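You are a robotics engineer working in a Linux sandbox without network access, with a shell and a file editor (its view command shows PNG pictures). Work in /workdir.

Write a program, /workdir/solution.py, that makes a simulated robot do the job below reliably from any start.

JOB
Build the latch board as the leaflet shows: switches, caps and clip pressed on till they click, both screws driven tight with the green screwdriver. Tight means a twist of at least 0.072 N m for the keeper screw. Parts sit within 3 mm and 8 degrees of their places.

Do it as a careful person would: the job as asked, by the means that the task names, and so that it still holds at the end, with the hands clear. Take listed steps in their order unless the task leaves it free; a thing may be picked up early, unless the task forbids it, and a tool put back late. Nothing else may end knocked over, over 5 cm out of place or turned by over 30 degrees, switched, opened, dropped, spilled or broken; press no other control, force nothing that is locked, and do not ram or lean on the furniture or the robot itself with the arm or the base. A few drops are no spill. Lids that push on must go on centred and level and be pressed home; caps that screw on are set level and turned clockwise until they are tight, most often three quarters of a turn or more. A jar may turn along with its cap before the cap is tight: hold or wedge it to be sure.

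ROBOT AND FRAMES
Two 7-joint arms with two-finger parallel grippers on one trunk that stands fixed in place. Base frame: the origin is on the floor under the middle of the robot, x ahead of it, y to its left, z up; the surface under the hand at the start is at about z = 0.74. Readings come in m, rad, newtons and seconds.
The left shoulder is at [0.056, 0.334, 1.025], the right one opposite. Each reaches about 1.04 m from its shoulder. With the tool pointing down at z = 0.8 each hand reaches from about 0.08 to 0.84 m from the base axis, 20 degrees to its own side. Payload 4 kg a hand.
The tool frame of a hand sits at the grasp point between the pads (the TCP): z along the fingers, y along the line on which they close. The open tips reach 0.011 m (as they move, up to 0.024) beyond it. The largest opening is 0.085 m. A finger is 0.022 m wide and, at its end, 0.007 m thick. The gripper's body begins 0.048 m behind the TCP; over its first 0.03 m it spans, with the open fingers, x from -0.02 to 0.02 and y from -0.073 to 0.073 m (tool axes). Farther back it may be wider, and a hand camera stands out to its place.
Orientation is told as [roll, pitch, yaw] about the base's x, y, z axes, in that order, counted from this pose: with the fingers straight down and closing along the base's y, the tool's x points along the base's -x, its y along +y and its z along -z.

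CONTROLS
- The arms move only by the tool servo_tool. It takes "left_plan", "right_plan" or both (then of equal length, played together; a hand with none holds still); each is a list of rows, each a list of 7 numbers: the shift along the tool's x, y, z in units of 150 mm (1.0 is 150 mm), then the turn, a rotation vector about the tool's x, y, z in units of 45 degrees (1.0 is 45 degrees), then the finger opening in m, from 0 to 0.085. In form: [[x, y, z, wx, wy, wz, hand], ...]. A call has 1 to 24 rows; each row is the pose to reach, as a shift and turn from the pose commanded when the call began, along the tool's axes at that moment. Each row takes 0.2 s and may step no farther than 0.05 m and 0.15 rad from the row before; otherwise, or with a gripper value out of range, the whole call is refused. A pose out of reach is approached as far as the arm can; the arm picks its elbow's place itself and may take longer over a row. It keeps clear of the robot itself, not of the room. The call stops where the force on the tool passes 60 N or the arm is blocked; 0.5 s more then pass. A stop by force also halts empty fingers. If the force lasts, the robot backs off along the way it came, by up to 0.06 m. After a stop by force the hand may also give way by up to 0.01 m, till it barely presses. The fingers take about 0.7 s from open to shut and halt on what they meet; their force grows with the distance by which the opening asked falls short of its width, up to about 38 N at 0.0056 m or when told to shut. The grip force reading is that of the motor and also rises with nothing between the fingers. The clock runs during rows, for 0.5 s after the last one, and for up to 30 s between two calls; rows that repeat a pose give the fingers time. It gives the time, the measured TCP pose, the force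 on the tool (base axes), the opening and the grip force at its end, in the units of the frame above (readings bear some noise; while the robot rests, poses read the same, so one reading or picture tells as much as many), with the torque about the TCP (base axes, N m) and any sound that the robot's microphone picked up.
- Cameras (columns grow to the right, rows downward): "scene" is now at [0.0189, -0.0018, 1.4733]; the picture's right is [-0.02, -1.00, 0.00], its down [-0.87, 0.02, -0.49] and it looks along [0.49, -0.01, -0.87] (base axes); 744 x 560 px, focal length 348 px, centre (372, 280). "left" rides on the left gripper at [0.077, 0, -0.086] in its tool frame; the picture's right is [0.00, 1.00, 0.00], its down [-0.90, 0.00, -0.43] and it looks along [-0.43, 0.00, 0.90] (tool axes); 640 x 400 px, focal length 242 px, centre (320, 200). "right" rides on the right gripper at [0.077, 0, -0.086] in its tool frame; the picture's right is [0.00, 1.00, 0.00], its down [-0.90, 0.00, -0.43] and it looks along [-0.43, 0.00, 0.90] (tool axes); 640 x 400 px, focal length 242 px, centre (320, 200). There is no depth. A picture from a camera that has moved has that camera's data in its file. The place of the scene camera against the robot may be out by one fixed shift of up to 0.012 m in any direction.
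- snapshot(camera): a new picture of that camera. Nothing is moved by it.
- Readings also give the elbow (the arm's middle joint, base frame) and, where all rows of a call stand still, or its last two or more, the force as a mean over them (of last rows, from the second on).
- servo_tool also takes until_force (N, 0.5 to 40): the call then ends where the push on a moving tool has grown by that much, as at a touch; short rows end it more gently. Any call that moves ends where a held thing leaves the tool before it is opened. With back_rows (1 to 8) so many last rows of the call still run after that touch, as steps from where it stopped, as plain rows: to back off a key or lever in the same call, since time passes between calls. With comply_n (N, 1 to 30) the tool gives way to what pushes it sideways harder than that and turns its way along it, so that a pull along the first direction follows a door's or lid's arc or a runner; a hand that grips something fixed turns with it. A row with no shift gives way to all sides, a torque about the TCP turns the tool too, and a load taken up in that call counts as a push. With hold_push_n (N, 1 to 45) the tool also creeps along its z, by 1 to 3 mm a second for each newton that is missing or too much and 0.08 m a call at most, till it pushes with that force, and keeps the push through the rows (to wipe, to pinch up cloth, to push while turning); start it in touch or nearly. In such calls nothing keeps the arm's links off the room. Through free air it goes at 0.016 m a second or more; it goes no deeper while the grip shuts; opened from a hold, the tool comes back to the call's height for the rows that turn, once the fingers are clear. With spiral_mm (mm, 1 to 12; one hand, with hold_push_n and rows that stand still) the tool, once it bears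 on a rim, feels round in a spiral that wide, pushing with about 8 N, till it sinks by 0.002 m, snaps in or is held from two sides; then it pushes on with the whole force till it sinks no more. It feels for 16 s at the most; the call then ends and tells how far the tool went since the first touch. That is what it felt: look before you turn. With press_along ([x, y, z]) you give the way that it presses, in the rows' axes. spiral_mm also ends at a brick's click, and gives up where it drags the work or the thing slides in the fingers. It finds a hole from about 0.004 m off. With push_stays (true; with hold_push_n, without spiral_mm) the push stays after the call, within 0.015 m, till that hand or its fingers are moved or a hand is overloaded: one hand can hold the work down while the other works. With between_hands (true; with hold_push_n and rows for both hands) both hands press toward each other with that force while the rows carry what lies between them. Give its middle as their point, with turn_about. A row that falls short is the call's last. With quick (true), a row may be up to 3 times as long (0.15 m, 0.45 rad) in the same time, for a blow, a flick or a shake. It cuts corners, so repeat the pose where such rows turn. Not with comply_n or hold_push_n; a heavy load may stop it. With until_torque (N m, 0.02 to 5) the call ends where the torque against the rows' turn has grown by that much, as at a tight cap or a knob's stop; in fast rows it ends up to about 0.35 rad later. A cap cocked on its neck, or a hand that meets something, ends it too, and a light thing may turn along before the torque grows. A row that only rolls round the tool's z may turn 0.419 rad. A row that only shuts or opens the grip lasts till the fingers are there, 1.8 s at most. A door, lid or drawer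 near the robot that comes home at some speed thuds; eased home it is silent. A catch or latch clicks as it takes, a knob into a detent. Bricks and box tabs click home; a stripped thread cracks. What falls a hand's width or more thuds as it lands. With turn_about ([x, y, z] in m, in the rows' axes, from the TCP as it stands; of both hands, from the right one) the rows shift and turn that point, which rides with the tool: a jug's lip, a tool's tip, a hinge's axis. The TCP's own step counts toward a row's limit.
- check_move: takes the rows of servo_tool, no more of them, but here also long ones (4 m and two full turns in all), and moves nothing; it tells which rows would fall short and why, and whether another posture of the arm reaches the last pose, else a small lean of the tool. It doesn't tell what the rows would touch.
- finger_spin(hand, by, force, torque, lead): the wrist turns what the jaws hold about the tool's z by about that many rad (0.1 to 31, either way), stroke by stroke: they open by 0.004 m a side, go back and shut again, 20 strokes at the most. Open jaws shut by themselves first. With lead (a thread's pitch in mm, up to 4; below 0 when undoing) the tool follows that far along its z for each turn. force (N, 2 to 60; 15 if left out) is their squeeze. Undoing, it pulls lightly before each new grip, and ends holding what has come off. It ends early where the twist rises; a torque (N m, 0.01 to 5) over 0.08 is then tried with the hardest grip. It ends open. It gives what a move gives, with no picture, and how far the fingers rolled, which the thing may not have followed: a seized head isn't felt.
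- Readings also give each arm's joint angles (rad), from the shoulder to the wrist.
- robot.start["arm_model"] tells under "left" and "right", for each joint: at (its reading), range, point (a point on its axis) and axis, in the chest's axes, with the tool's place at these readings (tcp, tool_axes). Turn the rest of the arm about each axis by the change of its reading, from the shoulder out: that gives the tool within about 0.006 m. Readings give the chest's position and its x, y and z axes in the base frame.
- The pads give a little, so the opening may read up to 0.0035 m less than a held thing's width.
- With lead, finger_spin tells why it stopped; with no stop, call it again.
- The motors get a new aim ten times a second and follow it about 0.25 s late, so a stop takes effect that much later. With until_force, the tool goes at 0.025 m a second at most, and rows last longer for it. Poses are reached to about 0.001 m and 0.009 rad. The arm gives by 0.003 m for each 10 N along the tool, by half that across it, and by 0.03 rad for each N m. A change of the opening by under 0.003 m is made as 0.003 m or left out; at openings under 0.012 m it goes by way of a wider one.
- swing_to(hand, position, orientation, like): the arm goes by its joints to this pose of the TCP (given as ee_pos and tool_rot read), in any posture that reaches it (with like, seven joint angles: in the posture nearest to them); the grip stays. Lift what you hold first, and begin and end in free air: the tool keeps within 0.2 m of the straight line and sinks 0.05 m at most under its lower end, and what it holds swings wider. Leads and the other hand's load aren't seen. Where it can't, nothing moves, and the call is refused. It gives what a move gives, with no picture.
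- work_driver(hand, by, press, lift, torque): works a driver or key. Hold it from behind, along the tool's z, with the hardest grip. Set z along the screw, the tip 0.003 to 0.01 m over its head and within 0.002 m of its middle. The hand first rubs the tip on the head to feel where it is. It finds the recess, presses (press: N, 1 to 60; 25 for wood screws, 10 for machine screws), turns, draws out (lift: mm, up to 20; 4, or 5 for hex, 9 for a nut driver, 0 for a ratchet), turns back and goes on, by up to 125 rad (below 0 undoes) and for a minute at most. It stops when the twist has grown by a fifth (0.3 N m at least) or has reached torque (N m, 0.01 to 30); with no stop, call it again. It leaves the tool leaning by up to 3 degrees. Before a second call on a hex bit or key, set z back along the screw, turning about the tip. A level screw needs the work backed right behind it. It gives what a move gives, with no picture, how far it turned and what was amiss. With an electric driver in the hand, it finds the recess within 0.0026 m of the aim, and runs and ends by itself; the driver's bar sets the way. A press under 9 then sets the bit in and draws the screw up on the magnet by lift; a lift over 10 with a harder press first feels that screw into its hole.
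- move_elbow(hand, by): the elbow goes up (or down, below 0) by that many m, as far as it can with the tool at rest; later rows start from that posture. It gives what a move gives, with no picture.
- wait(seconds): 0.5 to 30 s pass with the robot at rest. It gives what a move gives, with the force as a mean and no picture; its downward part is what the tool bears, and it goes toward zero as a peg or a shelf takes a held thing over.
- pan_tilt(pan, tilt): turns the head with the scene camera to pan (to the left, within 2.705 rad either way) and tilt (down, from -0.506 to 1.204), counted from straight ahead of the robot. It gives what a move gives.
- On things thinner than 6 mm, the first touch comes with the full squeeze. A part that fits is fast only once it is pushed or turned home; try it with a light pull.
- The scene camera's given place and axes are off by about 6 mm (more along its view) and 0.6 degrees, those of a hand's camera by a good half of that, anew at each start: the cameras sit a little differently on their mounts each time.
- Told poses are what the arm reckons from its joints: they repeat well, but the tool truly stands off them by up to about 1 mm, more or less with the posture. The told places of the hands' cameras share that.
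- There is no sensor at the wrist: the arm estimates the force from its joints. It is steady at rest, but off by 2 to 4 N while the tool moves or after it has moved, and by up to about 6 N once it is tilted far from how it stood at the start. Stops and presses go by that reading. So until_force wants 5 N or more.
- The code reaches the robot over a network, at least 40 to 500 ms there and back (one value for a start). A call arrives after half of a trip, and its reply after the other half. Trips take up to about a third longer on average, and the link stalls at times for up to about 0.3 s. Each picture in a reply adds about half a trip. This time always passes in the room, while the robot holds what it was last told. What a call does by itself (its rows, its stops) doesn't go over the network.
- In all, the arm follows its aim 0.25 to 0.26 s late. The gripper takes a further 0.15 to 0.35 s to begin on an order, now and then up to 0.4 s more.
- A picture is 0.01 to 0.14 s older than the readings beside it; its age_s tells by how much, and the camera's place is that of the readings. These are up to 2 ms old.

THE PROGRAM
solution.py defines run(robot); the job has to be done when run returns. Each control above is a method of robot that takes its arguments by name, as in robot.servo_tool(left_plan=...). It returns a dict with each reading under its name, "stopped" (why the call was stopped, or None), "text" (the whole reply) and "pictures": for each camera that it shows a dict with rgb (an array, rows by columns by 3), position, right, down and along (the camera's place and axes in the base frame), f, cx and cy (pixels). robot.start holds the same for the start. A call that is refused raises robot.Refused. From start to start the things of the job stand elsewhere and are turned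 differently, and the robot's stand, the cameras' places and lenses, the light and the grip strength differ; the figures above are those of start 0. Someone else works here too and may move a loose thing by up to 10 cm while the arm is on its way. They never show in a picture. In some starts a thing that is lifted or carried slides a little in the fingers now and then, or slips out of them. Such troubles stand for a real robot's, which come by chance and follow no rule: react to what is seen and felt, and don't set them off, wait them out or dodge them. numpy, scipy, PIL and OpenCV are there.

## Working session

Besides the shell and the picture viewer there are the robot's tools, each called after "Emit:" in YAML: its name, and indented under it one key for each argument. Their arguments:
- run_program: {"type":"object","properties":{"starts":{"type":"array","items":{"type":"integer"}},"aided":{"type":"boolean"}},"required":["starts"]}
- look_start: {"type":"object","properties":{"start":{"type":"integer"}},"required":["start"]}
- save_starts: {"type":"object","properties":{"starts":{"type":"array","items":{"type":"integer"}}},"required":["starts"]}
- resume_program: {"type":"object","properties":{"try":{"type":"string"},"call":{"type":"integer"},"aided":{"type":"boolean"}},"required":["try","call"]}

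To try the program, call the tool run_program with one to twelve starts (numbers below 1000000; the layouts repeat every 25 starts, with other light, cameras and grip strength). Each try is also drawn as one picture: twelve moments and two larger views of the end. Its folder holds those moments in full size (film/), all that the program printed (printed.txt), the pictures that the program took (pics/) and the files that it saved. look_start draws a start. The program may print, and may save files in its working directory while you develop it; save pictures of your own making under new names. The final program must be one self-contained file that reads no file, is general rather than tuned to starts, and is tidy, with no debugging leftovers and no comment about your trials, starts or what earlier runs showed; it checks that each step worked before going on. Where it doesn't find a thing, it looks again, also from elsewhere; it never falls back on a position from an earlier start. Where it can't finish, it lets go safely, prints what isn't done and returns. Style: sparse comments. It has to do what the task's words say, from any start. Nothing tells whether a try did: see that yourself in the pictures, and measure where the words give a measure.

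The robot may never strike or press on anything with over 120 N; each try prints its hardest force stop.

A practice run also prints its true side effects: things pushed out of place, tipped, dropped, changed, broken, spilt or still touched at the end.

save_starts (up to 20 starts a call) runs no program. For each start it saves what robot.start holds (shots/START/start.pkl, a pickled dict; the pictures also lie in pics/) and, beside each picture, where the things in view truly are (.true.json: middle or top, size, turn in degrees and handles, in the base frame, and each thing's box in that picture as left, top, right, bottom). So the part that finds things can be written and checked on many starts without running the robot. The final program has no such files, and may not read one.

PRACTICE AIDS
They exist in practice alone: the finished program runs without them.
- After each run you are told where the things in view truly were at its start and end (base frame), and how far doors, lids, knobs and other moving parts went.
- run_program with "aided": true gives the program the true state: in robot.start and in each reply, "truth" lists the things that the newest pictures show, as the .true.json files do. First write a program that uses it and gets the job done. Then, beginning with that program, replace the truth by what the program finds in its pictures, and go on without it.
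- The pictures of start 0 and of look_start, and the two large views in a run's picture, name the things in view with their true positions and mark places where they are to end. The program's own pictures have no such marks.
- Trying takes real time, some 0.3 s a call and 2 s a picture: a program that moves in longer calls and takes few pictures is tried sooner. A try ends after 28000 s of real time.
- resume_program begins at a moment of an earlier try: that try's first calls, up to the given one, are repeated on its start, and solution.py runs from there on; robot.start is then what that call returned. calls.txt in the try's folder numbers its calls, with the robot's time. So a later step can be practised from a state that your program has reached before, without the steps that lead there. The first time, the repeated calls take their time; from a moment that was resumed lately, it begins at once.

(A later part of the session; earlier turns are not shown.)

```bash
cd /workdir; cat src/80_job.py
```

```text
# ---------------------------------------------------------------- seating the parts

class Seat:
    """A part's place on the board. entry: how far above it (mm) the part first meets its posts;
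    leeway: how far above it the part may come to a stop and still be on them."""

    def __init__(self, kind, local, entry, leeway, clicks=False):
        self.kind, self.local, self.entry, self.leeway, self.clicks = kind, local, entry * MM, leeway * MM, clicks
        self.regrasps, self.arm, self.hand, self.snapped = 0, None, None, False

    def places(self, board):
        T = shifted(board @ self.local, EZ * 3.5 * MM * (self.kind is RETURN_SPRING))
        return turned(T, T[:3, 3], 0 if self.kind is KEEPER_SCREW else self.kind.rests[0][1])


def leaflet():
    switches = (BLACK_SWITCH, -58), (RED_SWITCH, 0), (GREY_SWITCH, 58)
    return ([Seat(kind, at(x, 30), 6.6, 3.5, True) for kind, x in switches]
            + [Seat(CAM_LEVER, at(x, y), 15, 2.5) for x, y in POSTS[:2]] + [Seat(LATCH_SLIDE, at(0, -30), 15, 2.5)]
            + [Seat(PUSH_CAP, at(x, y, 9), 6, 3.5, True) for x, y in POSTS]
            + [Seat(WIRE_CLIP, at(72, 0), 5, 3, True), Seat(RETURN_SPRING, at(84, -30, 4.9), 4, 3)]
            + [Seat(KEEPER_BAR, BAR_SEAT, 0, 3)] + [Seat(KEEPER_SCREW, at(x, 30, 24), 11, 1.5) for x in (-94, 94)])


PROBES = [(0, 0), (1.3, 0), (-1.3, 0), (0.7, 1.2), (0.7, -1.2), (2.6, 0), (-0.7, 1.2), (-0.7, -1.2), (-2.6, 0)]


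class Fitter(Hands):
    """Puts the parts on the board."""

    def __init__(self, robot):
        super().__init__(robot)
        self.seats = leaflet()

    def hover(self, arm, seat, local):
        """Brings the held part over its seat and measures both. Gives the view and the hand's pose at the seat."""
        self.travel(arm, shifted(self.bench.board @ local @ inv(arm.load.T), EZ * (seat.entry + 6 * MM)))
        view = arm.look()
        if seat.kind is not RETURN_SPRING and not self.measure_hold(arm, view) and seat.regrasps < 3:
            seat.regrasps += 1
            raise Trouble(f"the {seat.kind.name} slid in the fingers")
        self.measure_board([view], (self.bench.board @ local)[:3, 3], [(seat.kind.shape, arm.T @ arm.load.T)])
        return view, self.bench.board @ local @ inv(arm.load.T)

    def find_bar(self, view, others=()):
        """Where the loose bar lies on the board, beginning from the line that its colour draws."""
        P = self.bench.board @ BAR_SEAT
        pixels = np.argwhere(tinted(view, "yellow") & (view.blind == 0))[:, ::-1]
        x, y, _ = apply(inv(P), view.ground(pixels, P[2, 3] + 0.007)).T
        near = (np.abs(x) < 0.08) & (np.abs(y) < 0.04)
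        if near.sum() > 200 and np.ptp(x[near]) > 0.06:
            slope, offset = np.polyfit(x[near], y[near], 1)
            P = P @ pose(EY * offset, rot(EZ * slope))
        T, found = fit(BAR, P, [view], slack([0.1, 2, 0.5], [1, 0.3, 1.5]), P[:3, :3], others)
        return lengthwise(view, KEEPER_BAR, T, others), found

    def align_bar(self, seat):
        """Swings the bar back over its posts if it has shifted."""
        arm, views, holes = seat.arm, [], np.outer([-1, 1], EX * 0.094)
        for _ in range(4):
            P = self.bench.board @ BAR_SEAT
            views.append(self.inspect(P[:3, 3], 0.19, views[-1:]))
            self.measure_board(views[-1:], P[:3, 3])
            P, (T, found) = self.bench.board @ BAR_SEAT, self.find_bar(views[-1])
            if found > 0.35 and np.linalg.norm((apply(T, holes) - apply(P, holes))[:, :2], axis=1).max() < 3 * MM:
                return
            if found > 0.35:
                goal = self.bench.board @ seat.hand
                self.travel(arm, shifted(T @ inv(P) @ goal, EZ * 0.025), 0.024)
                arm.feel_down(T @ inv(P) @ goal)
                arm.play([arm.T] * 4, 0.0)
                arm.through(shifted(arm.T, EZ * 2 * MM), shifted(goal, EZ * 2 * MM), goal, step=2 * MM, rest=1, until_force=10)
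                self.let_go(arm)
        raise Trouble("the keeper bar would not line up with its posts")

    def thread_bar(self, arm, seat, view, T):
        """Feels a screw into the loose bar's hole and draws the bar over the post. Gives the corrected seat pose."""
        board = self.bench.board
        mouth = apply(board, seat.local[:3, 3] - EZ * 5 * MM)
        screw = [(SCREW, arm.T @ arm.load.T)]
        bar, _ = fit(BAR, board @ BAR_SEAT, [view], slack([2, 2, 0.2], [0.05, 0.05, 1]), about=mouth, others=screw,
                     reaches=(10, 8, 6, 4, 3, 2, 1.5))
        bar = lengthwise(view, KEEPER_BAR, bar, screw)
        aside = (apply(bar @ inv(board @ BAR_SEAT), mouth) - mouth) * [1, 1, 0]
        ahead, across = unit(T[:3, 2] * [1, 1, 0]), T[:3, 1]
        for a, b in PROBES:
            P = shifted(T, (a * ahead + b * across) * MM)
            arm.through(shifted(arm.T, EZ * max(P[2, 3] + 0.014 - arm.T[2, 3], 0)), shifted(P, aside + EZ * 0.014), rest=1)
            arm.feel_down(shifted(P, aside + EZ * 0.005), 5)
            if arm.T[2, 3] - P[2, 3] < 0.007:
                arm.through(shifted(P, EZ * 0.006), step=2 * MM, rest=1)
                return P
        raise Trouble("the screw did not find the bar's hole")

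    def insert(self, arm, seat, goal):
        """Lowers the held part onto its posts. Tells whether it snapped home."""
        kind, local, snaps = seat.kind, inv(self.bench.board) @ goal, self.link.snaps
        for _ in range(3):
            view, T = self.hover(arm, seat, local)
            if kind is KEEPER_SCREW:
                T = self.thread_bar(arm, seat, view, T)
            else:
                arm.through(shifted(T, EZ * (seat.entry + 2 * MM)), rest=1)
            if arm.feel_down(shifted(T, -EZ * (0 if kind is RETURN_SPRING else 2 * MM))) and kind is RETURN_SPRING:
                arm.rise(MM)
            if arm.T[2, 3] - T[2, 3] > seat.leeway and self.link.snaps == snaps and seat.entry:
                arm.push(5 if kind is KEEPER_SCREW else 10, 3, spiral_mm=3)
            if self.link.snaps > snaps:
                return True
            if arm.T[2, 3] - T[2, 3] < max(seat.leeway, 0.35 * seat.entry * (kind is not KEEPER_SCREW)):
                if seat.clicks and kind.shape is not SWITCH:
                    arm.push(28)
                    arm.rise(MM)
                return self.link.snaps > snaps
            arm.rise(seat.entry + 0.008)
        raise Trouble(f"the {kind.name} would not go onto its seat")

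    def touch(self, arm, seat, R):
        """Sets the shut fingertips on a part; tells how far above its seated top they come to rest."""
        top = apply(self.bench.board @ seat.local, EZ * seat.kind.shape.corners[:, 2].max())
        tips = np.vstack([gripper(0).solids[k].rings[-1] for k in (5, 9)]) @ R.T
        T = pose(top - tips[tips[:, 2] < tips[:, 2].min() + 0.5 * MM].mean(0), R)
        if not arm.is_at(T, 0.06, 35):
            self.travel(arm, shifted(T, EZ * 0.025), 0.0)
        arm.through(shifted(T, EZ * 0.025), rest=2, grip=0.0)
        arm.through(shifted(T, EZ * 0.008), rest=2)
        arm.feel_down(shifted(T, -EZ * 3 * MM))
        return arm.T[2, 3] - T[2, 3]

    def press(self, seat):
        """Presses a part home till it snaps."""
        arm, snaps = seat.arm, self.link.snaps
        there = self.touch(arm, seat, (self.bench.board @ seat.hand)[:3, :3]) > -2 * MM
        for force in (30, 38, 45):
            if there and self.link.snaps == snaps:
                arm.push(force)
        seat.snapped = self.link.snaps > snaps
        arm.through(shifted(arm.T, EZ * 0.04), rest=1, grip=0.035)

    def bed(self, seat):
        """Rubs the spring to and fro till it lies flat in its pocket; tells whether it does."""
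        arm, R = seat.arm, (self.bench.board @ seat.hand)[:3, :3]
        R, along = rot(np.cross(R[:, 2], -EZ)) @ R, self.bench.board[:3, 0]
        for reach in (2, 3.5, 5, 0):
            high = self.touch(arm, seat, R)
            if high > 1.5 * MM and reach:
                rub = [shifted(arm.T, along * reach * MM * np.sin(a)) for a in np.linspace(0, 2 * np.pi, 17)]
                arm.play(rub, hold_push_n=7)
            arm.through(shifted(arm.T, EZ * 0.035), rest=1, grip=0.035)
            if high < 1.5 * MM:
                return True
        return False

    def verify(self, view, seat):
        """The pose in which the part shows at its seat; None if it does not show there."""
        kind, P, others = seat.kind, self.bench.board @ seat.local, self.on_board(seat.local)
        self.measure_board([view], P[:3, 3], [(kind.shape, P)])
        P = self.bench.board @ seat.local
        if kind is KEEPER_BAR:
            T, found = self.find_bar(view, others)
            return T if found > 0.35 and looks_like(view, kind, T) else None
        T, found = fit_from([(0, 0, 3), (0, 0, 6)], kind.shape, P, [view], slack([1.5, 1.5, 0.5], [1, 1, 2]), P[:3, :3],
                            unit(P[:3, 3] - view.eye), others)
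        if looks_like(view, kind, P if kind in SHINY else T) and found > 0.25:
            return P if kind in SHINY else T
        return None

    def sits(self, seat, T):
        P, middle = self.bench.board @ seat.local, seat.kind.middle
        return T is not None and dist(apply(T, middle), apply(P, middle)) < 2.5 * MM

    def check(self, seat):
        """Looks at a seat, from elsewhere too unless the part shows to sit there. Gives its pose or None."""
        views = [self.look(seat.arm)]
        poses = [self.verify(views[0], seat)]
        while len(views) < 3 and not self.sits(seat, poses[-1]):
            views.append(self.inspect((self.bench.board @ seat.local)[:3, 3], 0.15 + 0.4 * seat.kind.radius, views))
            poses.append(self.verify(views[-1], seat))
        return next((T for T in poses[::-1] if T is not None), None)

    def install(self, seat):
        kind = seat.kind
        if seat.hand is None:
            if kind is KEEPER_SCREW:
                self.align_bar(self.seats[-3])
            transfer = self.take(kind, seat.places(self.bench.board))
            seat.snapped = self.insert(transfer.arm, seat, transfer.goal)
            seat.arm, seat.hand = transfer.arm, inv(self.bench.board) @ transfer.arm.T
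            self.let_go(transfer.arm, 0.035)
        if seat.clicks and not seat.snapped:
            self.verify(self.look(seat.arm), seat)
            self.press(seat)
        propped = kind is RETURN_SPRING and not self.bed(seat)
        T = seat.places(self.bench.board)[0] if propped else self.check(seat)
        P = self.bench.board @ seat.local
        if not self.sits(seat, T) and not seat.snapped:
            hand, seat.hand = seat.hand, None
            self.tumbled.add(kind)
            if T is not None:
                self.bench.loose.append(Part(kind, 0, T, 1))
            if T is not None or self.retrieve(kind, P[:3, 3], [P]):
                raise Trouble(f"the {kind.name} was not on its seat")
            seat.hand = hand
            print(f"the {kind.name} went onto its seat, but does not show clearly there")
        self.bench.failed = []
        self.bench.seated.append((kind.shape, seat.local))
```

```bash
cd /workdir; cat src/00_head.py src/10_shapes.py src/20_fit.py
```

```text
"""Builds the latch board: finds the parts, seats them in the leaflet's order and drives the two screws."""
import contextlib
import functools
import itertools

import cv2
import numpy as np
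from scipy import ndimage
from scipy.spatial import ConvexHull
from scipy.spatial.transform import Rotation

MM = 0.001
DEG = np.pi / 180
EX, EY, EZ = np.eye(3)


# ---------------------------------------------------------------- poses (4 x 4 matrices)

def pose(p=(0, 0, 0), R=None):
    T = np.eye(4)
    T[:3, 3] = p
    if R is not None:
        T[:3, :3] = R
    return T


def rot(vector):
    return Rotation.from_rotvec(np.asarray(vector, float)).as_matrix()


def rotvec(R):
    return Rotation.from_matrix(R[:3, :3]).as_rotvec()


def turn(axis, angle):
    return pose(R=rot(np.asarray(axis, float) * angle))


def inv(T):
    return pose(-T[:3, :3].T @ T[:3, 3], T[:3, :3].T)


def apply(T, points):
    return np.asarray(points) @ T[:3, :3].T + T[:3, 3]


def shifted(T, d):
    return pose(T[:3, 3] + d, T[:3, :3])


def unit(v):
    v = np.asarray(v, float)
    return v / np.maximum(np.linalg.norm(v, axis=-1, keepdims=True), 1e-12)


def wrap(angle):
    return (angle + np.pi) % (2 * np.pi) - np.pi


def dist(a, b):
    return float(np.linalg.norm(np.asarray(a) - b))


# ---------------------------------------------------------------- shapes (given in mm)

class Solid:
    """A convex body made of stacked rings of corners."""

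    def __init__(self, rings, edges=True):
        self.rings = np.asarray(rings, float) * MM
        self.drawn = edges
        self.corners = self.rings.reshape(-1, 3)
        a, b = self.rings[:-1], self.rings[1:]
        self.sides = unit(np.cross(np.roll(b, -1, 1) - a, b - np.roll(a, -1, 1)))
        self.axis = unit(np.cross(self.rings[0, 1] - self.rings[0, 0], self.rings[0, 2] - self.rings[0, 1]))
        self.normals = np.vstack([self.sides.reshape(-1, 3), -self.axis, self.axis])
        self.offsets = (self.corners @ self.normals.T).max(0)

    def moved(self, T):
        return Solid(apply(T, self.rings) / MM, self.drawn)

    def depth(self, points):
        return (self.offsets - points @ self.normals.T).min(-1)

    def hides(self, eye, points):
        miss = np.linalg.norm(np.cross(unit(points - eye), self.corners.mean(0) - eye), axis=1).min()
        if miss > np.linalg.norm(np.ptp(self.corners, axis=0)) or self.depth(eye) > 0:
            return np.zeros(len(points), bool)
        rate = (points - eye) @ self.normals.T
        rate[np.abs(rate) < 1e-12] = 1e-12
        t = (self.offsets - self.normals @ eye) / rate
        return np.maximum(np.where(rate < 0, t, 0).max(1), 0) < np.minimum(np.where(rate > 0, t, 1).min(1), 1)

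    def skin(self, gap):
        """Points all over its surface."""
        ends = np.broadcast_to(self.rings.mean(1, keepdims=True), self.rings.shape)
        rings, points = [ends[0], *self.rings, ends[-1]], []
        for a, b in zip(rings, rings[1:]):
            for ring in np.linspace(a, b, int(np.linalg.norm(b - a, axis=1).max() / gap) + 2):
                points += [np.linspace(p, q, int(dist(p, q) / gap) + 1, False) for p, q in zip(ring, np.roll(ring, -1, 0))]
        return np.vstack(points)

    def edges(self):
        k, n = self.rings.shape[:2]
        for i, j in itertools.product(range(k), range(n)):
            yield (self.rings[i, j], self.rings[i, (j + 1) % n],
                   self.sides[i - 1, j] if i else -self.axis, self.sides[i, j] if i < k - 1 else self.axis)
            if i < k - 1:
                yield self.rings[i, j], self.rings[i + 1, j], self.sides[i, j - 1], self.sides[i, j]


def oval(x, y, r, n=24):
    a = 2 * np.pi * (np.arange(n) + 0.5) / n
    return np.c_[x + r * np.cos(a), y + r * np.sin(a)]


def rect(x0, x1, y0, y1, r=0):
    corners = [(x1 - r, y1 - r), (x0 + r, y1 - r), (x0 + r, y0 + r), (x1 - r, y0 + r)]
    if not r:
        return np.array(corners, float)
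    return np.array([(x + r * np.cos(a), y + r * np.sin(a)) for k, (x, y) in enumerate(corners)
                     for a in (k + np.arange(4) / 3) * np.pi / 2])


def level(outline, z):
    return np.c_[outline, np.full(len(outline), z)]


def prism(outline, z0, z1, edges=True):
    return Solid([level(outline, z0), level(outline, z1)], edges)


def box(x0, x1, y0, y1, z0, z1, edges=True):
    return prism(rect(x0, x1, y0, y1), z0, z1, edges)


def lathe(profile, x=0, y=0, n=24):
    return Solid([level(oval(x, y, r, n), z) for z, r in profile])


def spread(a, b, gap):
    n = max(1, int(round(dist(a, b) / gap)))
    return a + np.outer((np.arange(n) + 0.5) / n, b - a), np.tile(unit(b - a), (n, 1))


class Shape:
    """Solids, plus marks: (loop, facing) for the rims of holes and for printed lines."""

    def __init__(self, solids, marks=(), gap=1.0):
        self.solids = solids
        self.corners = np.vstack([s.corners for s in solids])
        self.ends = np.cumsum([len(s.corners) for s in solids[:-1]], dtype=int)
        rows = []
        for solid in (s for s in solids if s.drawn):
            for a, b, n1, n2 in solid.edges():
                if n1 @ n2 < 0.9999:
                    p, t = spread(a, b, gap * MM)
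                    rows.append(np.hstack([p, t, np.tile([*n1, *n2, solids.index(solid)], (len(p), 1))]))
        rows = np.vstack(rows)
        p, n1, n2 = rows[:, :3], rows[:, 6:9], rows[:, 9:12]
        sharp = np.sum(n1 * n2, 1) < 0.75
        buried = 0
        for step in (n1 + n2, n1 - n2, n2 - n1):
            probe = p + 0.15 * MM * unit(np.where(sharp[:, None], step, n1 + n2))
            buried = buried + np.any([(s.depth(probe) > 0) & (rows[:, 12] != k) for k, s in enumerate(solids)], 0)
        rows = np.c_[rows[:, :12], sharp][buried % 2 == 0]
        lines = [rows]
        for loop, facing in marks:
            for a, b in zip(loop * MM, np.roll(loop, -1, 0) * MM):
                p, t = spread(a, b, gap * MM)
                lines.append(np.hstack([p, t, np.tile([*facing, *facing, 1], (len(p), 1))]))
        rows = np.vstack(lines)
        self.points, self.along, self.n1, self.n2 = (rows[:, k:k + 3] for k in (0, 3, 6, 9))
        self.sharp = rows[:, 12] > 0

    def only(self, keep):
        for name in ("points", "along", "n1", "n2", "sharp"):
            setattr(self, name, getattr(self, name)[keep])
        return self

    def depth(self, points):
        return np.max([s.depth(points) for s in self.solids], 0)

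    def hides(self, eye, points):
        points = points + 0.25 * MM * unit(eye - points)
        return np.any([s.hides(eye, points) for s in self.solids], 0)

    def outline(self, eye):
        """Indices of the edge points that show from this place."""
        view = unit(eye - self.points)
        f1, f2 = np.sum(view * self.n1, 1), np.sum(view * self.n2, 1)
        index = np.flatnonzero(((f1 > 0) != (f2 > 0)) | (self.sharp & (np.minimum(f1, f2) > 0)))
        lifted = self.points[index] + 0.05 * MM * unit(self.n1[index] + self.n2[index])
        return index[~self.hides(eye, lifted)] if len(index) else index


class Lines:
    """Edges that always show."""

    def __init__(self, lines):
        self.points, self.along = (np.vstack(k) for k in zip(*(spread(a * MM, b * MM, 0.5 * MM) for a, b in lines)))
        self.corners = self.points

    def outline(self, eye):
        return np.arange(len(self.points))


# ---------------------------------------------------------------- pictures and model fitting

class View:
    """A picture with its camera's pose. `blind` masks the pixels that the robot covers."""

    def __init__(self, picture, T=None):
        axes = np.array([picture[k] for k in ("right", "down", "along")], float).T
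        self.T = pose(picture["position"], Rotation.from_matrix(axes).as_matrix()) if T is None else T
        self.f, self.centre = picture["f"], np.array([picture["cx"], picture["cy"]]) - 0.5
        self.rgb = np.asarray(picture["rgb"], np.float32)[..., :3]
        self.blind = np.zeros(self.rgb.shape[:2], np.uint8)
        smooth = cv2.GaussianBlur(self.rgb, (0, 0), 0.6)
        self.slopes = [cv2.Sobel(smooth, -1, *d, ksize=3, scale=1 / 8) for d in ((1, 0), (0, 1))]
        self.grain = max(float(np.median(np.linalg.norm(self.slopes[0], axis=2))), 0.3)

    @property
    def eye(self):
        return self.T[:3, 3]

    def seen_from(self, frame):
        self.T = inv(frame) @ self.T
        return self

    def pixels(self, points):
        local = apply(inv(self.T), points)
        return local[..., :2] / np.maximum(local[..., 2:], 0.005) * self.f + self.centre

    def ground(self, uv, z):
        uv = np.asarray(uv, float)
        rays = np.concatenate([(uv - self.centre) / self.f, np.ones_like(uv[..., :1])], -1) @ self.T[:3, :3].T
        return self.eye + rays * (z - self.eye[2]) / np.minimum(rays[..., 2:], -1e-3)

    def shows(self, uv):
        h, w = self.blind.shape
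        u, v = np.rint(np.clip(uv[..., 0], 0, w - 1)).astype(int), np.rint(np.clip(uv[..., 1], 0, h - 1)).astype(int)
        return (u > 1) & (u < w - 2) & (v > 1) & (v < h - 2) & (self.blind[v, u] == 0)

    def paint(self, solid, T, canvas):
        uv = np.clip(self.pixels(apply(T, solid.corners)), -4000, 4000)
        cv2.fillConvexPoly(canvas, cv2.convexHull(np.rint(uv * 16).astype(np.int32)), 1, cv2.LINE_8, 4)

    def cover(self, shape, T):
        """The shape's silhouette."""
        canvas = np.zeros(self.blind.shape, np.uint8)
        for solid in shape.solids:
            self.paint(solid, T, canvas)
        return canvas

    def edge_near(self, uv, normal, reach):
        """How far along each normal the nearest clear edge lies, and how clear it is (0 to 1)."""
        steps = np.arange(-reach - 0.5, reach + 0.75, 0.5)
        at = (uv[:, None] + steps[:, None] * normal[:, None]).astype(np.float32)
        gx, gy = (cv2.remap(s, at[..., 0], at[..., 1], cv2.INTER_LINEAR) for s in self.slopes)
        nx, ny = normal[:, 0, None, None], normal[:, 1, None, None]
        across, aslant = np.linalg.norm(gx * nx + gy * ny, axis=2), np.linalg.norm(gx * ny - gy * nx, axis=2)
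        left, mid, right = across[:, :-2], across[:, 1:-1], across[:, 2:]
        clear = np.clip(mid - aslant[:, 1:-1] - 1.5 * self.grain, 0, None)
        clear = clear / (clear + 4 * self.grain) * ((mid >= left) & (mid > right))
        k = np.arange(len(uv)), np.argmax(clear * np.exp(-0.5 * (steps[1:-1] / reach) ** 2), 1)
        fine = 0.25 * (right[k] - left[k]) / np.maximum(2 * mid[k] - left[k] - right[k], 1e-6)
        return steps[1:-1][k[1]] + np.clip(fine, -0.5, 0.5), clear[k]


def visible_edges(shape, T, view, others=()):
    index = shape.outline(apply(inv(T), view.eye))
    points = apply(T, shape.points[index])
    keep = view.shows(view.pixels(points))
    for other, where in others:
        if keep.any():
            keep[keep] = ~other.hides(apply(inv(where), view.eye), apply(inv(where), points[keep]))
    return index[keep]


def edge_terms(shape, T, view, index, reach):
    """Misfit (px) and weight of each edge point, and how a shift of the point changes the misfit."""
    points = apply(T, shape.points[index])
    uv = view.pixels(points)
    way = view.pixels(points + 0.1 * MM * shape.along[index] @ T[:3, :3].T) - uv
    normal = unit(way[:, ::-1] * [1, -1])
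    offset, clear = view.edge_near(uv, normal, reach)
    depth = (points - view.eye) @ view.T[:3, 2]
    pull = np.c_[normal * view.f, -np.sum(normal * (uv - view.centre), 1)] / depth[:, None] @ view.T[:3, :3].T
    return points, offset, clear, pull, np.minimum(np.linalg.norm(way, axis=1) * 10, 2)


def fit(shape, T, views, slack, axes=np.eye(3), others=(), reaches=(6, 4, 3, 2, 1.5, 1.5), about=None):
    """Moves a shape (or one shape for each view) till its edges lie on those in the views.

    slack: how far it may go along (m) and turn about (rad) the given axes. Returns the pose and the
    share of its edges that were found.
    """
    start, state, found = T, np.zeros(6), 0.0
    shapes = shape if isinstance(shape, list) else [shape] * len(views)
    about = apply(T, shapes[0].corners.mean(0)) if about is None else about
    for k, reach in enumerate(reaches):
        if k % 2 == 0:
            shown = [visible_edges(s, T, view, others) for s, view in zip(shapes, views)]
        terms = [edge_terms(s, T, view, index, reach) for s, view, index in zip(shapes, views, shown) if len(index)]
        if not terms:
            return start, 0.0
        points, offset, clear, pull, length = (np.concatenate(t) for t in zip(*terms))
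        J = np.c_[pull @ axes, np.cross(points - about, pull) @ axes] * slack
        step = np.zeros(6)
        for _ in range(4):
            weight = clear * length / (1 + ((offset - J @ step) / (0.3 * reach)) ** 2) ** 2
            step = np.linalg.solve((J.T * weight) @ J + np.eye(6), (J.T * weight) @ offset - state)
        state += step
        shift, spin = axes @ (state * slack)[:3], axes @ (state * slack)[3:]
        T = pose(about + shift, rot(spin)) @ pose(-about) @ start
        found = float(np.average(clear * np.exp(-0.5 * ((offset - J @ step) / 0.7) ** 2), weights=length))
    return T, found


def slack(shift, turn_deg):
    return np.r_[np.broadcast_to(shift, 3) * MM, np.broadcast_to(turn_deg, 3) * DEG]


def fit_from(steps, shape, T, views, slack, axes, sight, others=()):
    """A fit from this pose, unless one from a step (mm) aside is clearly better and lies off the line of sight."""
    first, *rest = [fit(shape, shifted(T, axes @ step * MM), views, slack, axes, others, (4, 3, 2, 2, 1.5))
                    for step in np.vstack([[0, 0, 0], steps])]
    return max([first] + [(P, found) for P, found in rest if found > first[1] + 0.05
                          and np.linalg.norm(np.cross((P - first[0])[:3, 3], sight)) > MM], key=lambda f: f[1])
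```

```bash
cd /workdir; cat src/30_models.py src/40_arm.py src/50_kinds.py
```

```text
# ---------------------------------------------------------------- the things of the job

def at(x, y, z=0, yaw=0):
    return pose(np.array([x, y, z]) * MM, rot(EZ * yaw * DEG))


def hole(x, y, r, z):
    return level(oval(x, y, r, 16), z), EZ


def band(x, r):
    loop = np.c_[np.full(24, x), oval(0, 0, r)]
    return [(np.array([a, b]), unit((a + b) * [0, 1, 1])) for a, b in zip(loop, np.roll(loop, -1, 0))]


def board_shape():
    solids = [prism(rect(-104, 104, -46, 50, 4), -4, 0), box(69, 75, -3, 3, 0, 5)]
    marks = []
    for x in (-58, 0, 58):
        solids += [prism(oval(x + s * 11.1, 30 - s * 5.15, 1.25, 16), 0, 6.6) for s in (-1, 1)]
        marks += [(level(rect(x - 16.5 - w, x + 16.5 + w, 19.5 - w, 40.5 + w, 1.5 + w), 0.01), EZ) for w in (-0.7, 0.7)]
    for x in (-94, 94):
        solids.append(prism(oval(x, 30, 6.85), 0, 11))
        marks.append(hole(x, 30, 2.74, 11))
    solids += [prism(oval(x, y, 3), 0, 15) for x, y in POSTS]
    solids += [prism(oval(x, y, 1.4, 16), 0, 4.5) for x in (-53, 7) for y in (-5.8, 5.8)]
    solids += [box(69.2, 98.8, y, y + 3.1, 0, 4) for y in (-38.5, -24.6)]
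    solids += [box(x, x + 3.1, -35.4, -24.6, 0, 4) for x in (69.2, 95.7)]
    shape = Shape(solids, marks)
    return shape.only((shape.points[:, 1] < 45 * MM) & (shape.points[:, 2] > -MM))


def bar_shape(beyond=-1):
    shape = Shape([prism(rect(-101, 101, -6.2, 6.2, 2.5), 0, 8)], [hole(x, 0, 2.65, 8) for x in (-94, 94)], 0.5 if beyond > 0 else 1)
    return shape.only(np.abs(shape.points[:, 0]) * (1.01 - np.abs(shape.along[:, 0]) ** 8) > beyond * MM)


def slide_shape():
    solids = [prism(rect(-66, 66, -8, 8, 2), 0, 9)]
    for x in (-58.6, 51.7):
        barb = np.array([(3.3, -26), (11.3, -19.8), (11.3, -18.3), (3.3, -18.3)]) + [x, 0]
        solids += [box(x - 3.3, x + 3.3, -26, -8, 0, 9), prism(barb, 0, 9)]
    return Shape(solids, [(level(rect(x - 4.1, x + 4.1, -3.3, 3.3), 9), EZ) for x in (-45, 35)])


POSTS = [(-36, 0), (24, 0), (-45, -30), (35, -30)]
BAR_SEAT = at(0, 30, 11)
BOARD = board_shape()
FIXTURE = Shape([box(-129, 129, -61, 61, -10, -4)] + [prism(oval(x, 0, 4.5, 12), -4, -1, False) for x in (-122.5, 122.5)] + [
    box(*sorted((a * 90, a * 119)), *sorted((b * 35, b * 61)), -4, 3) for a in (-1, 1) for b in (-1, 1)], gap=3)
SWITCH = Shape([prism(rect(-14.6, 14.6, -8.6, 8.6, 1.5), 0, 10), box(-8.9, -6, -11.05, -8.6, 3.5, 6.5),
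                box(14.6, 22.5, -4.4, -3.6, 2.8, 7.4), box(14.6, 22.5, 3.6, 4.4, 2.8, 7.4)],
               [hole(-11.1, 5.15, 1.4, 10), hole(11.1, -5.15, 1.4, 10)], 0.5)
LEVER = Shape([prism(oval(0, 0, 8, 32), 0, 8.8), box(-33, 0, -3.5, 3.5, 0, 8.8), box(-33, -26, 3.5, 16, 0, 8.8)],
              [hole(0, 0, 3.35, 8.8)], 0.5)
SLIDE = slide_shape()
CAP = Shape([lathe([(0, 7), (8.8, 7), (10, 5.8)], n=32)], gap=0.5)
CLIP = Shape([box(-7, 7, -7, 7, 0, 9), box(-7, 7, 3.8, 7, 9, 18), box(-7, 7, -7, -3.8, 9, 18)], gap=0.5)
SPRING = Shape([lathe([(-11, 4.9), (11, 4.9)]).moved(turn(EY, np.pi / 2))], gap=0.5)
BAR, BAR_ENDS = bar_shape(), bar_shape(20)
SCREW = Shape([lathe([(-16, 1.9), (0, 1.9)], n=16), lathe([(0, 4), (3.2, 4), (4.2, 3)])], gap=0.4)
DRIVER = Shape([lathe(profile).moved(turn(EY, np.pi / 2)) for profile in (
    [(-95.5, 4), (-92, 10.1), (-87, 14.6), (-80, 16.2), (-42, 16), (-28, 14.6), (-16, 12.2)],
    [(-16, 12.2), (0, 12.8), (6, 11.6), (9, 5.5)], [(9, 2.8), (103, 2.8), (108, 0.9)])],
    band(-79, 16.3) + band(-18, 12.7) + band(92, 2.9))


# ---------------------------------------------------------------- the gripper (tool axes)

DOWN = np.diag([-1.0, 1.0, -1.0])
CAMERA = pose([0.0766, 0, -0.0861], rot(-0.4445 * EY) @ rot(np.pi / 2 * EZ))
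WIDE = 0.085
PAD = 0.011


def tip_depth(opening):
    """How far the fingertips reach beyond the TCP."""
    return np.sqrt(0.0575 ** 2 - (opening / 2 - 0.0057) ** 2) - 0.033


@functools.lru_cache(None)
def gripper_shape(mm):
    y, z = mm / 2 + 0.14, tip_depth(mm * MM) / MM
    solids = [lathe([(-350, 46), (-143, 46)], n=12), lathe([(-143, 38), (-72, 38)], n=12),
              box(0, 78, -48, 48, -180, -143), box(55, 100, -23, 23, -120, -74), box(-20, 20, -32, 32, -72, -47)]
    for s in (-1, 1):
        for rings in ([(z - 37.5, 11, y, y + 6.5), (z, 11, y, y + 6.5)],
                      [(z - 38, 8, y + 5, y + 19), (z - 12, 7.5, y + 5, y + 14), (z - 3, 6, y + 5, y + 8)],
                      [(-72, 20, 5, y + 12), (z - 50, 19.5, y + 3, y + 19), (z - 38, 15, y + 5, y + 15)],
                      [(-74, 14, 30, 62 + y / 5), (z - 46, 13.5, y + 18, y + 35)]):
            solids.append(Solid([level(rect(-x, x, *sorted((s * a, s * b))), h) for h, x, a, b in rings]))
    return Shape(solids, gap=3)


def gripper(opening):
    return gripper_shape(int(round(np.clip(opening, 0, WIDE) / MM)))


@functools.lru_cache(None)
def gripper_skin(mm):
    """Close points on the fingers' ends, and sparse ones on the rest."""
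    solids = gripper_shape(mm).solids
    ends = np.vstack([s.skin(2 * MM) for s in solids[5:7] + solids[9:11]])
    cut = tip_depth(mm * MM) - 0.022
    rest = np.vstack([s.skin(0.008) for s in solids])
    return ends[ends[:, 2] > cut], rest[rest[:, 2] <= cut]


def pad_lines(opening):
    """The edges of the pads that the hand's camera sees."""
    y, z = opening / MM / 2 + 0.14, tip_depth(opening) / MM
    lines = [((8, 0, 0), (-8, 0, 0)), ((-11, 0, -5), (-11, 0, -36.5)), ((11, 0.6, -3.67), (11, 5.8, -3.67)),
             ((11, 6.42, -4), (11, 6.42, -12)), ((11, 1.4, -4), (11, 1.4, -36.5)), ((11, 2, -37.5), (11, 4.5, -37.5)),
             ((-11, 0.3, -37.5), (-11, 1.5, -37.5))]
    return Lines([(np.array(line) + [0, y, z]) * [1, s, 1] for line in lines for s in (-1, 1)])


def fit_mount(shots):
    """The camera's pose on the hand and the share of edges found, from (view, pad lines) pairs in the tool's frame."""
    views, shapes = (list(k) for k in zip(*shots))
    eye, across = CAMERA[:3, 3], CAMERA[:3, :3]
    starts = [pose(across @ step * 4 * MM) for step in itertools.product(range(-2, 3), range(-2, 3), np.arange(-3, 4, 1.5))]
    rough = [fit(shapes, T, views, slack(3, 0.01), reaches=(6, 6, 4, 3, 2, 1.5), about=eye) for T in starts]
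    T, found = fit(shapes, max(rough, key=lambda r: r[1])[0], views, slack(3, 0.15), reaches=(2, 1.5, 1.5), about=eye)
    return inv(T) @ CAMERA, found


# ---------------------------------------------------------------- the arms

TABLE = 0.74
UPPER_ARM, FOREARM, HAND = 0.4208, 0.3143, 0.3105
ELBOW_UP = [-0.2, 0.45, -0.75, 1.45, 0.3, 1.45, 2.55]


class Trouble(Exception):
    """A step did not work."""


class Dropped(Trouble):
    """What the hand held has left it."""

    def __init__(self, kind, place):
        super().__init__(f"the {kind.name} slipped out")
        self.kind, self.place = kind, np.r_[place[:2], TABLE]


def facing(yaw, pitch=0.0):
    """Fingers down, then pitched toward the camera's side, then turned about the vertical."""
    return rot(EZ * yaw) @ rot(EY * pitch) @ DOWN


def angle_about(a, b, axis):
    return np.arctan2(np.sum(np.cross(a, b) * axis, -1), np.sum(a * b, -1))


def between(A, B, share):
    return pose(A[:3, 3] + share * (B[:3, 3] - A[:3, 3]), A[:3, :3] @ rot(share * rotvec(inv(A) @ B)))


def line(A, B, step=0.04, swing=0.13):
    n = int(np.ceil(max(dist(A[:3, 3], B[:3, 3]) / step, np.linalg.norm(rotvec(inv(A) @ B)) / swing, 1)))
    return [between(A, B, (k + 1) / n) for k in range(n)]


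class Link:
    """The robot, with its newest readings and the count of the snaps that it has heard."""

    def __init__(self, robot):
        self.robot, self.readings, self.snaps = robot, dict(robot.start), 0

    def call(self, control, **arguments):
        try:
            reply = getattr(self.robot, control)(**arguments)
        except self.robot.Refused as refusal:
            raise Trouble(f"{control} was refused: {refusal}")
        self.readings.update(reply)
        self.snaps += "heard: snap" in reply["text"]
        return reply


class Arm:
    """bound: how far to its own side the middle of its elbow or wrist may go."""

    def __init__(self, link, name, scene):
        self.link, self.name, self.side = link, name, 1 if name == "left" else -1
        joints = link.robot.start["arm_model"][name]["point"]
        self.shoulder = np.array(joints[1]) + link.robot.start["chest position"]
        self.bound = table_end(scene, self.side) - 0.12
        self.mount, self.mat, self.grip = CAMERA, None, WIDE
        self.load, self.width = None, 0.0

    def reading(self, key):
        return np.array(self.link.readings[f"{self.name}_{key}"], float)

    @property
    def T(self):
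        return pose(self.reading("ee_pos"), Rotation.from_euler("xyz", self.reading("tool_rot")).as_matrix() @ DOWN)

    @property
    def opening(self):
        return float(self.reading("opening"))

    @property
    def twist(self):
        return self.side * self.reading("joint angles")[6]

    @property
    def tangled(self):
        """Whether its shoulder or its wrist is bent the other way than `posture` takes it to be."""
        joints = self.reading("joint angles")
        return abs(joints[0]) > 1.9 or abs(joints[2]) > 2.2 or joints[5] < 0.1

    @property
    def wields(self):
        """Whether it holds the screwdriver from behind."""
        return bool(self.load and self.load.kind is SCREWDRIVER and self.load.T[2, 0] > 0.9)

    @property
    def swivel(self):
        """How far the elbow is swung outward from its highest place."""
        top, wrist = self.limbs(self.T, 0)
        u, elbow = unit(wrist), self.reading("elbow") - self.shoulder
        return -self.side * angle_about(top - u * (top @ u), elbow, u)

    def limbs(self, T, swivel):
        """The elbow and the wrist, from the shoulder, at a pose of the tool."""
        wrist = T[..., :3, 3] - HAND * T[..., :3, 2] - self.shoulder
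        d, u = np.linalg.norm(wrist, axis=-1, keepdims=True), unit(wrist)
        up = unit(EZ - u * u[..., 2:])
        bulge = up * np.cos(swivel) + self.side * np.cross(up, u) * np.sin(swivel)
        part = np.clip((d * d + UPPER_ARM ** 2 - FOREARM ** 2) / (2 * d), 0, UPPER_ARM - 1e-6)
        return u * part + bulge * np.sqrt(UPPER_ARM ** 2 - part ** 2), wrist

    def posture(self, T):
        """Distance from shoulder to wrist, and the three wrist angles, with the elbow up and a little out."""
        z, (elbow, wrist) = T[..., :3, 2], self.limbs(T, 20 * DEG)
        forearm = unit(wrist - elbow)
        hinge = unit(np.cross(forearm, z))
        return (np.linalg.norm(wrist, axis=-1), angle_about(unit(np.cross(elbow, wrist)), hinge, forearm),
                np.arccos(np.clip(np.sum(forearm * z, -1), -1, 1)), angle_about(-hinge, T[..., :3, 1], z))

    def strain(self, T):
        """How awkward a pose is: 0 is easy, and from 1 on it counts as out of reach."""
        d, roll, bend, twist = self.posture(T)
        outward = self.side * (T[..., 1, 3] - HAND * T[..., 1, 2]) - self.bound
        return np.max([(d - 0.68) / 0.042, (0.33 - d) / 0.05, (np.abs(roll) - 1.5) / 0.6, (0.7 - bend) / 0.25,
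                       (bend - 1.6) / 0.3, (np.abs(twist) - 2.4) / 0.6, outward / 0.04 + 1, 0 * d], 0)

    def safe_rows(self, poses):
        """Through how many of these poses the elbow stays within bounds, however it drifts on the way."""
        swivel, last = self.swivel, self.T
        for k, T in enumerate(poses):
            swivel += 0.6 * np.linalg.norm(rotvec(inv(last) @ T)) + dist(last[:3, 3], T[:3, 3])
            if self.side * (self.shoulder + self.limbs(T, min(swivel, np.pi / 2))[0])[1] > self.bound:
                return k
            last = T
        return len(poses)

    def spare_elbow(self, poses):
        """Raises the elbow if the next poses could take it out of bounds. Gives how many of them to run now."""
        if self.safe_rows(poses) < min(len(poses), 6) and self.swivel > 10 * DEG:
            rise = (self.shoulder + self.limbs(self.T, 0)[0] - self.reading("elbow"))[2]
            self.check_load(self.link.call("move_elbow", hand=self.name, by=float(rise) + 0.005))
        return min(max(self.safe_rows(poses), 2), len(poses))

    def play(self, poses, grip=None, **options):
        """Runs through the poses. Rows count from the commanded pose, for which the measured one stands in."""
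        self.grip = self.grip if grip is None else float(np.clip(grip, 0, WIDE))
        start, poses, reply = self.T, list(poses), None
        while poses:
            count = 24 if options else self.spare_elbow(poses[:24])
            steps = [inv(start) @ T for T in poses[:count]]
            rows = [[*map(float, S[:3, 3] / 0.15), *map(float, rotvec(S) / (np.pi / 4)), self.grip] for S in steps]
            reply = self.servo(rows, **options)
            if reply["stopped"]:
                break
            start, poses = poses[:count][-1], poses[count:]
        return reply

    def servo(self, rows, **options):
        reply = self.link.call("servo_tool", **{f"{self.name}_plan": rows}, **options)
        self.check_load(reply)
        return reply

    def check_load(self, reply):
        if self.load and ("left the tool" in reply["text"] or self.opening < 0.4 * self.width):
            load, self.load = self.load, None
            raise Dropped(load.kind, apply(self.T @ load.T, load.kind.middle))

    def roll(self, angle):
        angles = np.linspace(0, angle, int(np.ceil(abs(angle) / 0.4)) + 1)
        return self.servo([[0, 0, 0, 0, 0, float(a / (np.pi / 4)), self.grip] for a in [*angles, angle]])

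    def through(self, *stops, grip=None, rest=0, step=0.04, **options):
        """Goes in straight lines from stop to stop."""
        poses = []
        for A, B in zip((self.T,) + stops, stops):
            poses += line(A, B, step) + [B]
        return self.play(poses[:-1] + poses[-1:] * rest, grip, **options)

    def route(self, start, goal, twist=None):
        """A straight way on which the hand rolls the way that the last joint allows."""
        za, zb = start[:3, 2], goal[:3, 2]
        tilt = unit(np.cross(za, zb)) * np.arccos(np.clip(za @ zb, -1, 1))
        roll = angle_about(rot(tilt) @ start[:3, 0], goal[:3, 0], zb)

        def way(roll, n):
            return [pose(start[:3, 3] + s * (goal[:3, 3] - start[:3, 3]), rot(s * tilt) @ start[:3, :3] @ rot(s * roll * EZ))
                    for s in np.arange(n + 1) / n]
        twists = np.unwrap(self.posture(np.array(way(roll, 30)))[3])
        twist = twists[0] if twist is None else twist
        roll -= 2 * np.pi * np.round((twists[-1] + twist + wrap(twists[0] - twist) - twists[0]) / (2 * np.pi))
        n = max(dist(start[:3, 3], goal[:3, 3]) / 0.04, np.hypot(roll, np.linalg.norm(tilt)) / 0.14, 1)
        return way(roll, int(np.ceil(n)))[1:]

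    def is_at(self, goal, within=0.004, degrees=2.5):
        return dist(self.T[:3, 3], goal[:3, 3]) < within and np.linalg.norm(rotvec(inv(self.T) @ goal)) < degrees * DEG

        return self.play([self.T] * 3, opening)

    def rise(self, by, **options):
        return self.through(shifted(self.T, EZ * by), rest=1, **options)

    def feel_down(self, to, force=6):
        """Sinks slowly toward a pose; tells whether it met something on the way."""
        return bool(self.through(to, step=2.5 * MM, rest=1, until_force=force)["stopped"])

    def push(self, force, rows=8, **options):
        self.play([self.T] * rows, hold_push_n=force, press_along=[float(k) for k in -self.T[2, :3]], **options)

    def look(self):
        view = View(self.link.call("snapshot", camera=self.name)["pictures"][self.name], self.T @ self.mount)
        for solid in gripper(self.opening).solids[4:]:
            view.paint(solid, self.T, view.blind)
        view.blind = cv2.dilate(view.blind, np.ones((3, 3), np.uint8))
        return view

    def calibrate(self, least):
        """Finds where the camera sits on the hand, from the pads at several openings."""
        shots = []
        for opening in (0.055, 0.012, 0.03, WIDE):
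            self.play([self.T] * 5, opening)
            picture = self.link.call("snapshot", camera=self.name)["pictures"][self.name]
            shots.append((View(picture, CAMERA), pad_lines(self.opening)))
        mount, found = fit_mount(shots)
        if found < least:
            raise Trouble(f"the {self.name} hand's pads do not show clearly")
        self.mount = mount


# ---------------------------------------------------------------- kinds of parts

# Colours as (log red / green, log blue / green), less those of the mat.
TINTS = {"mat": (0, 0), "plain": (0.16, 0.12), "red": (0.98, 0.02), "orange": (0.66, -0.45), "wood": (0.39, -0.27),
         "yellow": (0.34, -0.84), "blue": (-0.17, 0.55), "green": (-0.45, -0.36)}
UPRIGHT, UPSIDE_DOWN, ON_EDGE, ON_END = np.eye(4), turn(EX, np.pi), turn(EX, -np.pi / 2), turn(EY, np.pi / 2)


class Grip:
    """A way to pinch a part, in mm. lean: how far (degrees) the hand may lean if it is to seat the part from
    this grip; None if the grip only serves to lay the part down another way."""

    def __init__(self, point, axis, width, lean=None):
        self.point, self.axis, self.width, self.lean = np.array(point) * MM, axis, width * MM, lean


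class Kind:
    """rests: the ways it can lie, each with the turn after which it looks the same again. It is seated from
    the first of them, and the first `usual` are the likely ones."""

    def __init__(self, name, shape, tint, rests, grips, usual=1):
        self.name, self.shape, self.tint, self.grips, self.usual = name, shape, tint, grips, usual
        self.rests = []
        for T, period in rests:
            corners = apply(T, shape.corners)
            low, high = corners.min(0), corners.max(0)
            self.rests.append((pose(-np.r_[(low + high)[:2] / 2, low[2]]) @ T, period * DEG))
        self.middle = (shape.corners.min(0) + shape.corners.max(0)) / 2
        self.radius = float(np.linalg.norm(shape.corners - self.middle, axis=1).max())
        self.skin = np.vstack([solid.skin(1.5 * MM) for solid in shape.solids])
        self.volume = sum(ConvexHull(solid.corners).volume for solid in shape.solids)

    def lying(self, rest, x, y, yaw):
        return pose([x, y, TABLE], rot(EZ * yaw)) @ self.rests[rest][0]


def switch_kind(name, tint):
    return Kind(name, SWITCH, tint, [(UPRIGHT, 360), (UPSIDE_DOWN, 360), (ON_EDGE, 360), (inv(ON_END), 360)],
                [Grip((6.5, 0, 5), EY, 17.2, 30), Grip((0, 0, 5), EZ, 10)])


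BLACK_SWITCH, GREY_SWITCH = switch_kind("black switch", "plain"), switch_kind("grey switch", "plain")
RED_SWITCH = switch_kind("red switch", "red")
CAM_LEVER = Kind("cam lever", LEVER, "orange", [(UPRIGHT, 360), (UPSIDE_DOWN, 360), (ON_EDGE @ UPSIDE_DOWN, 360)],
                 [Grip((-12.5, 2, 4.4), EX, 41, 25), Grip((0, 0, 4.4), EY, 16), Grip((-14, 0, 4.4), EZ, 8.8)])
LATCH_SLIDE = Kind("latch slide", SLIDE, "plain", [(UPRIGHT, 360), (UPSIDE_DOWN, 360), (ON_EDGE, 360)],
                   [Grip((x, 0, 4.5), EY, 16, 30) for x in (0, -20, 15)] + [Grip((0, 0, 4.5), EZ, 9)])
PUSH_CAP = Kind("cap", CAP, "blue", [(UPRIGHT, 0), (ON_END, 360), (UPSIDE_DOWN, 0)], [Grip((0, 0, 5), EY, 14, 25)])
WIRE_CLIP = Kind("clip", CLIP, "green", [(UPRIGHT, 180), (ON_END, 360), (ON_EDGE, 360), (UPSIDE_DOWN, 180)],
                 [Grip((0, 0, 9), EX, 14, 25), Grip((0, 0, 9), EY, 14, 25)], usual=3)
RETURN_SPRING = Kind("spring", SPRING, "plain", [(UPRIGHT, 180)], [Grip((0, 0, 0), EY, 9.7, 25)])
KEEPER_BAR = Kind("keeper bar", BAR, "yellow", [(UPRIGHT, 180), (ON_EDGE, 180)],
                  [Grip((x, 0, 4), EY, 12.4, 30) for x in (0, -30, 30)] + [Grip((x, 0, 4), EY, 12.4) for x in (-60, 60)]
                  + [Grip((0, 0, 4), EZ, 8)])
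KEEPER_SCREW = Kind("screw", SCREW, "plain", [(turn(EY, 81 * DEG), 360), (UPSIDE_DOWN, 0)], [Grip((0, 0, 2), EY, 8, 7)])
SCREWDRIVER = Kind("screwdriver", DRIVER, "green", [(turn(EY, 4 * DEG), 360)],
                   [Grip((-6, 0, 0), EY, 25, 12), Grip((-6, 0, 7), EY, 25)]
                   + [Grip((x, 0, z), EY, 32) for x in (-50, -70) for z in (0, 7)])
KINDS = (BLACK_SWITCH, RED_SWITCH, GREY_SWITCH, CAM_LEVER, LATCH_SLIDE, PUSH_CAP, WIRE_CLIP, RETURN_SPRING, KEEPER_BAR,
         KEEPER_SCREW, SCREWDRIVER)
SHINY = (KEEPER_SCREW, RETURN_SPRING)
TERMINALS = np.array([(x, y, 6) for x in (18, 20, 22) for y in (-4, 4)]) * MM
```

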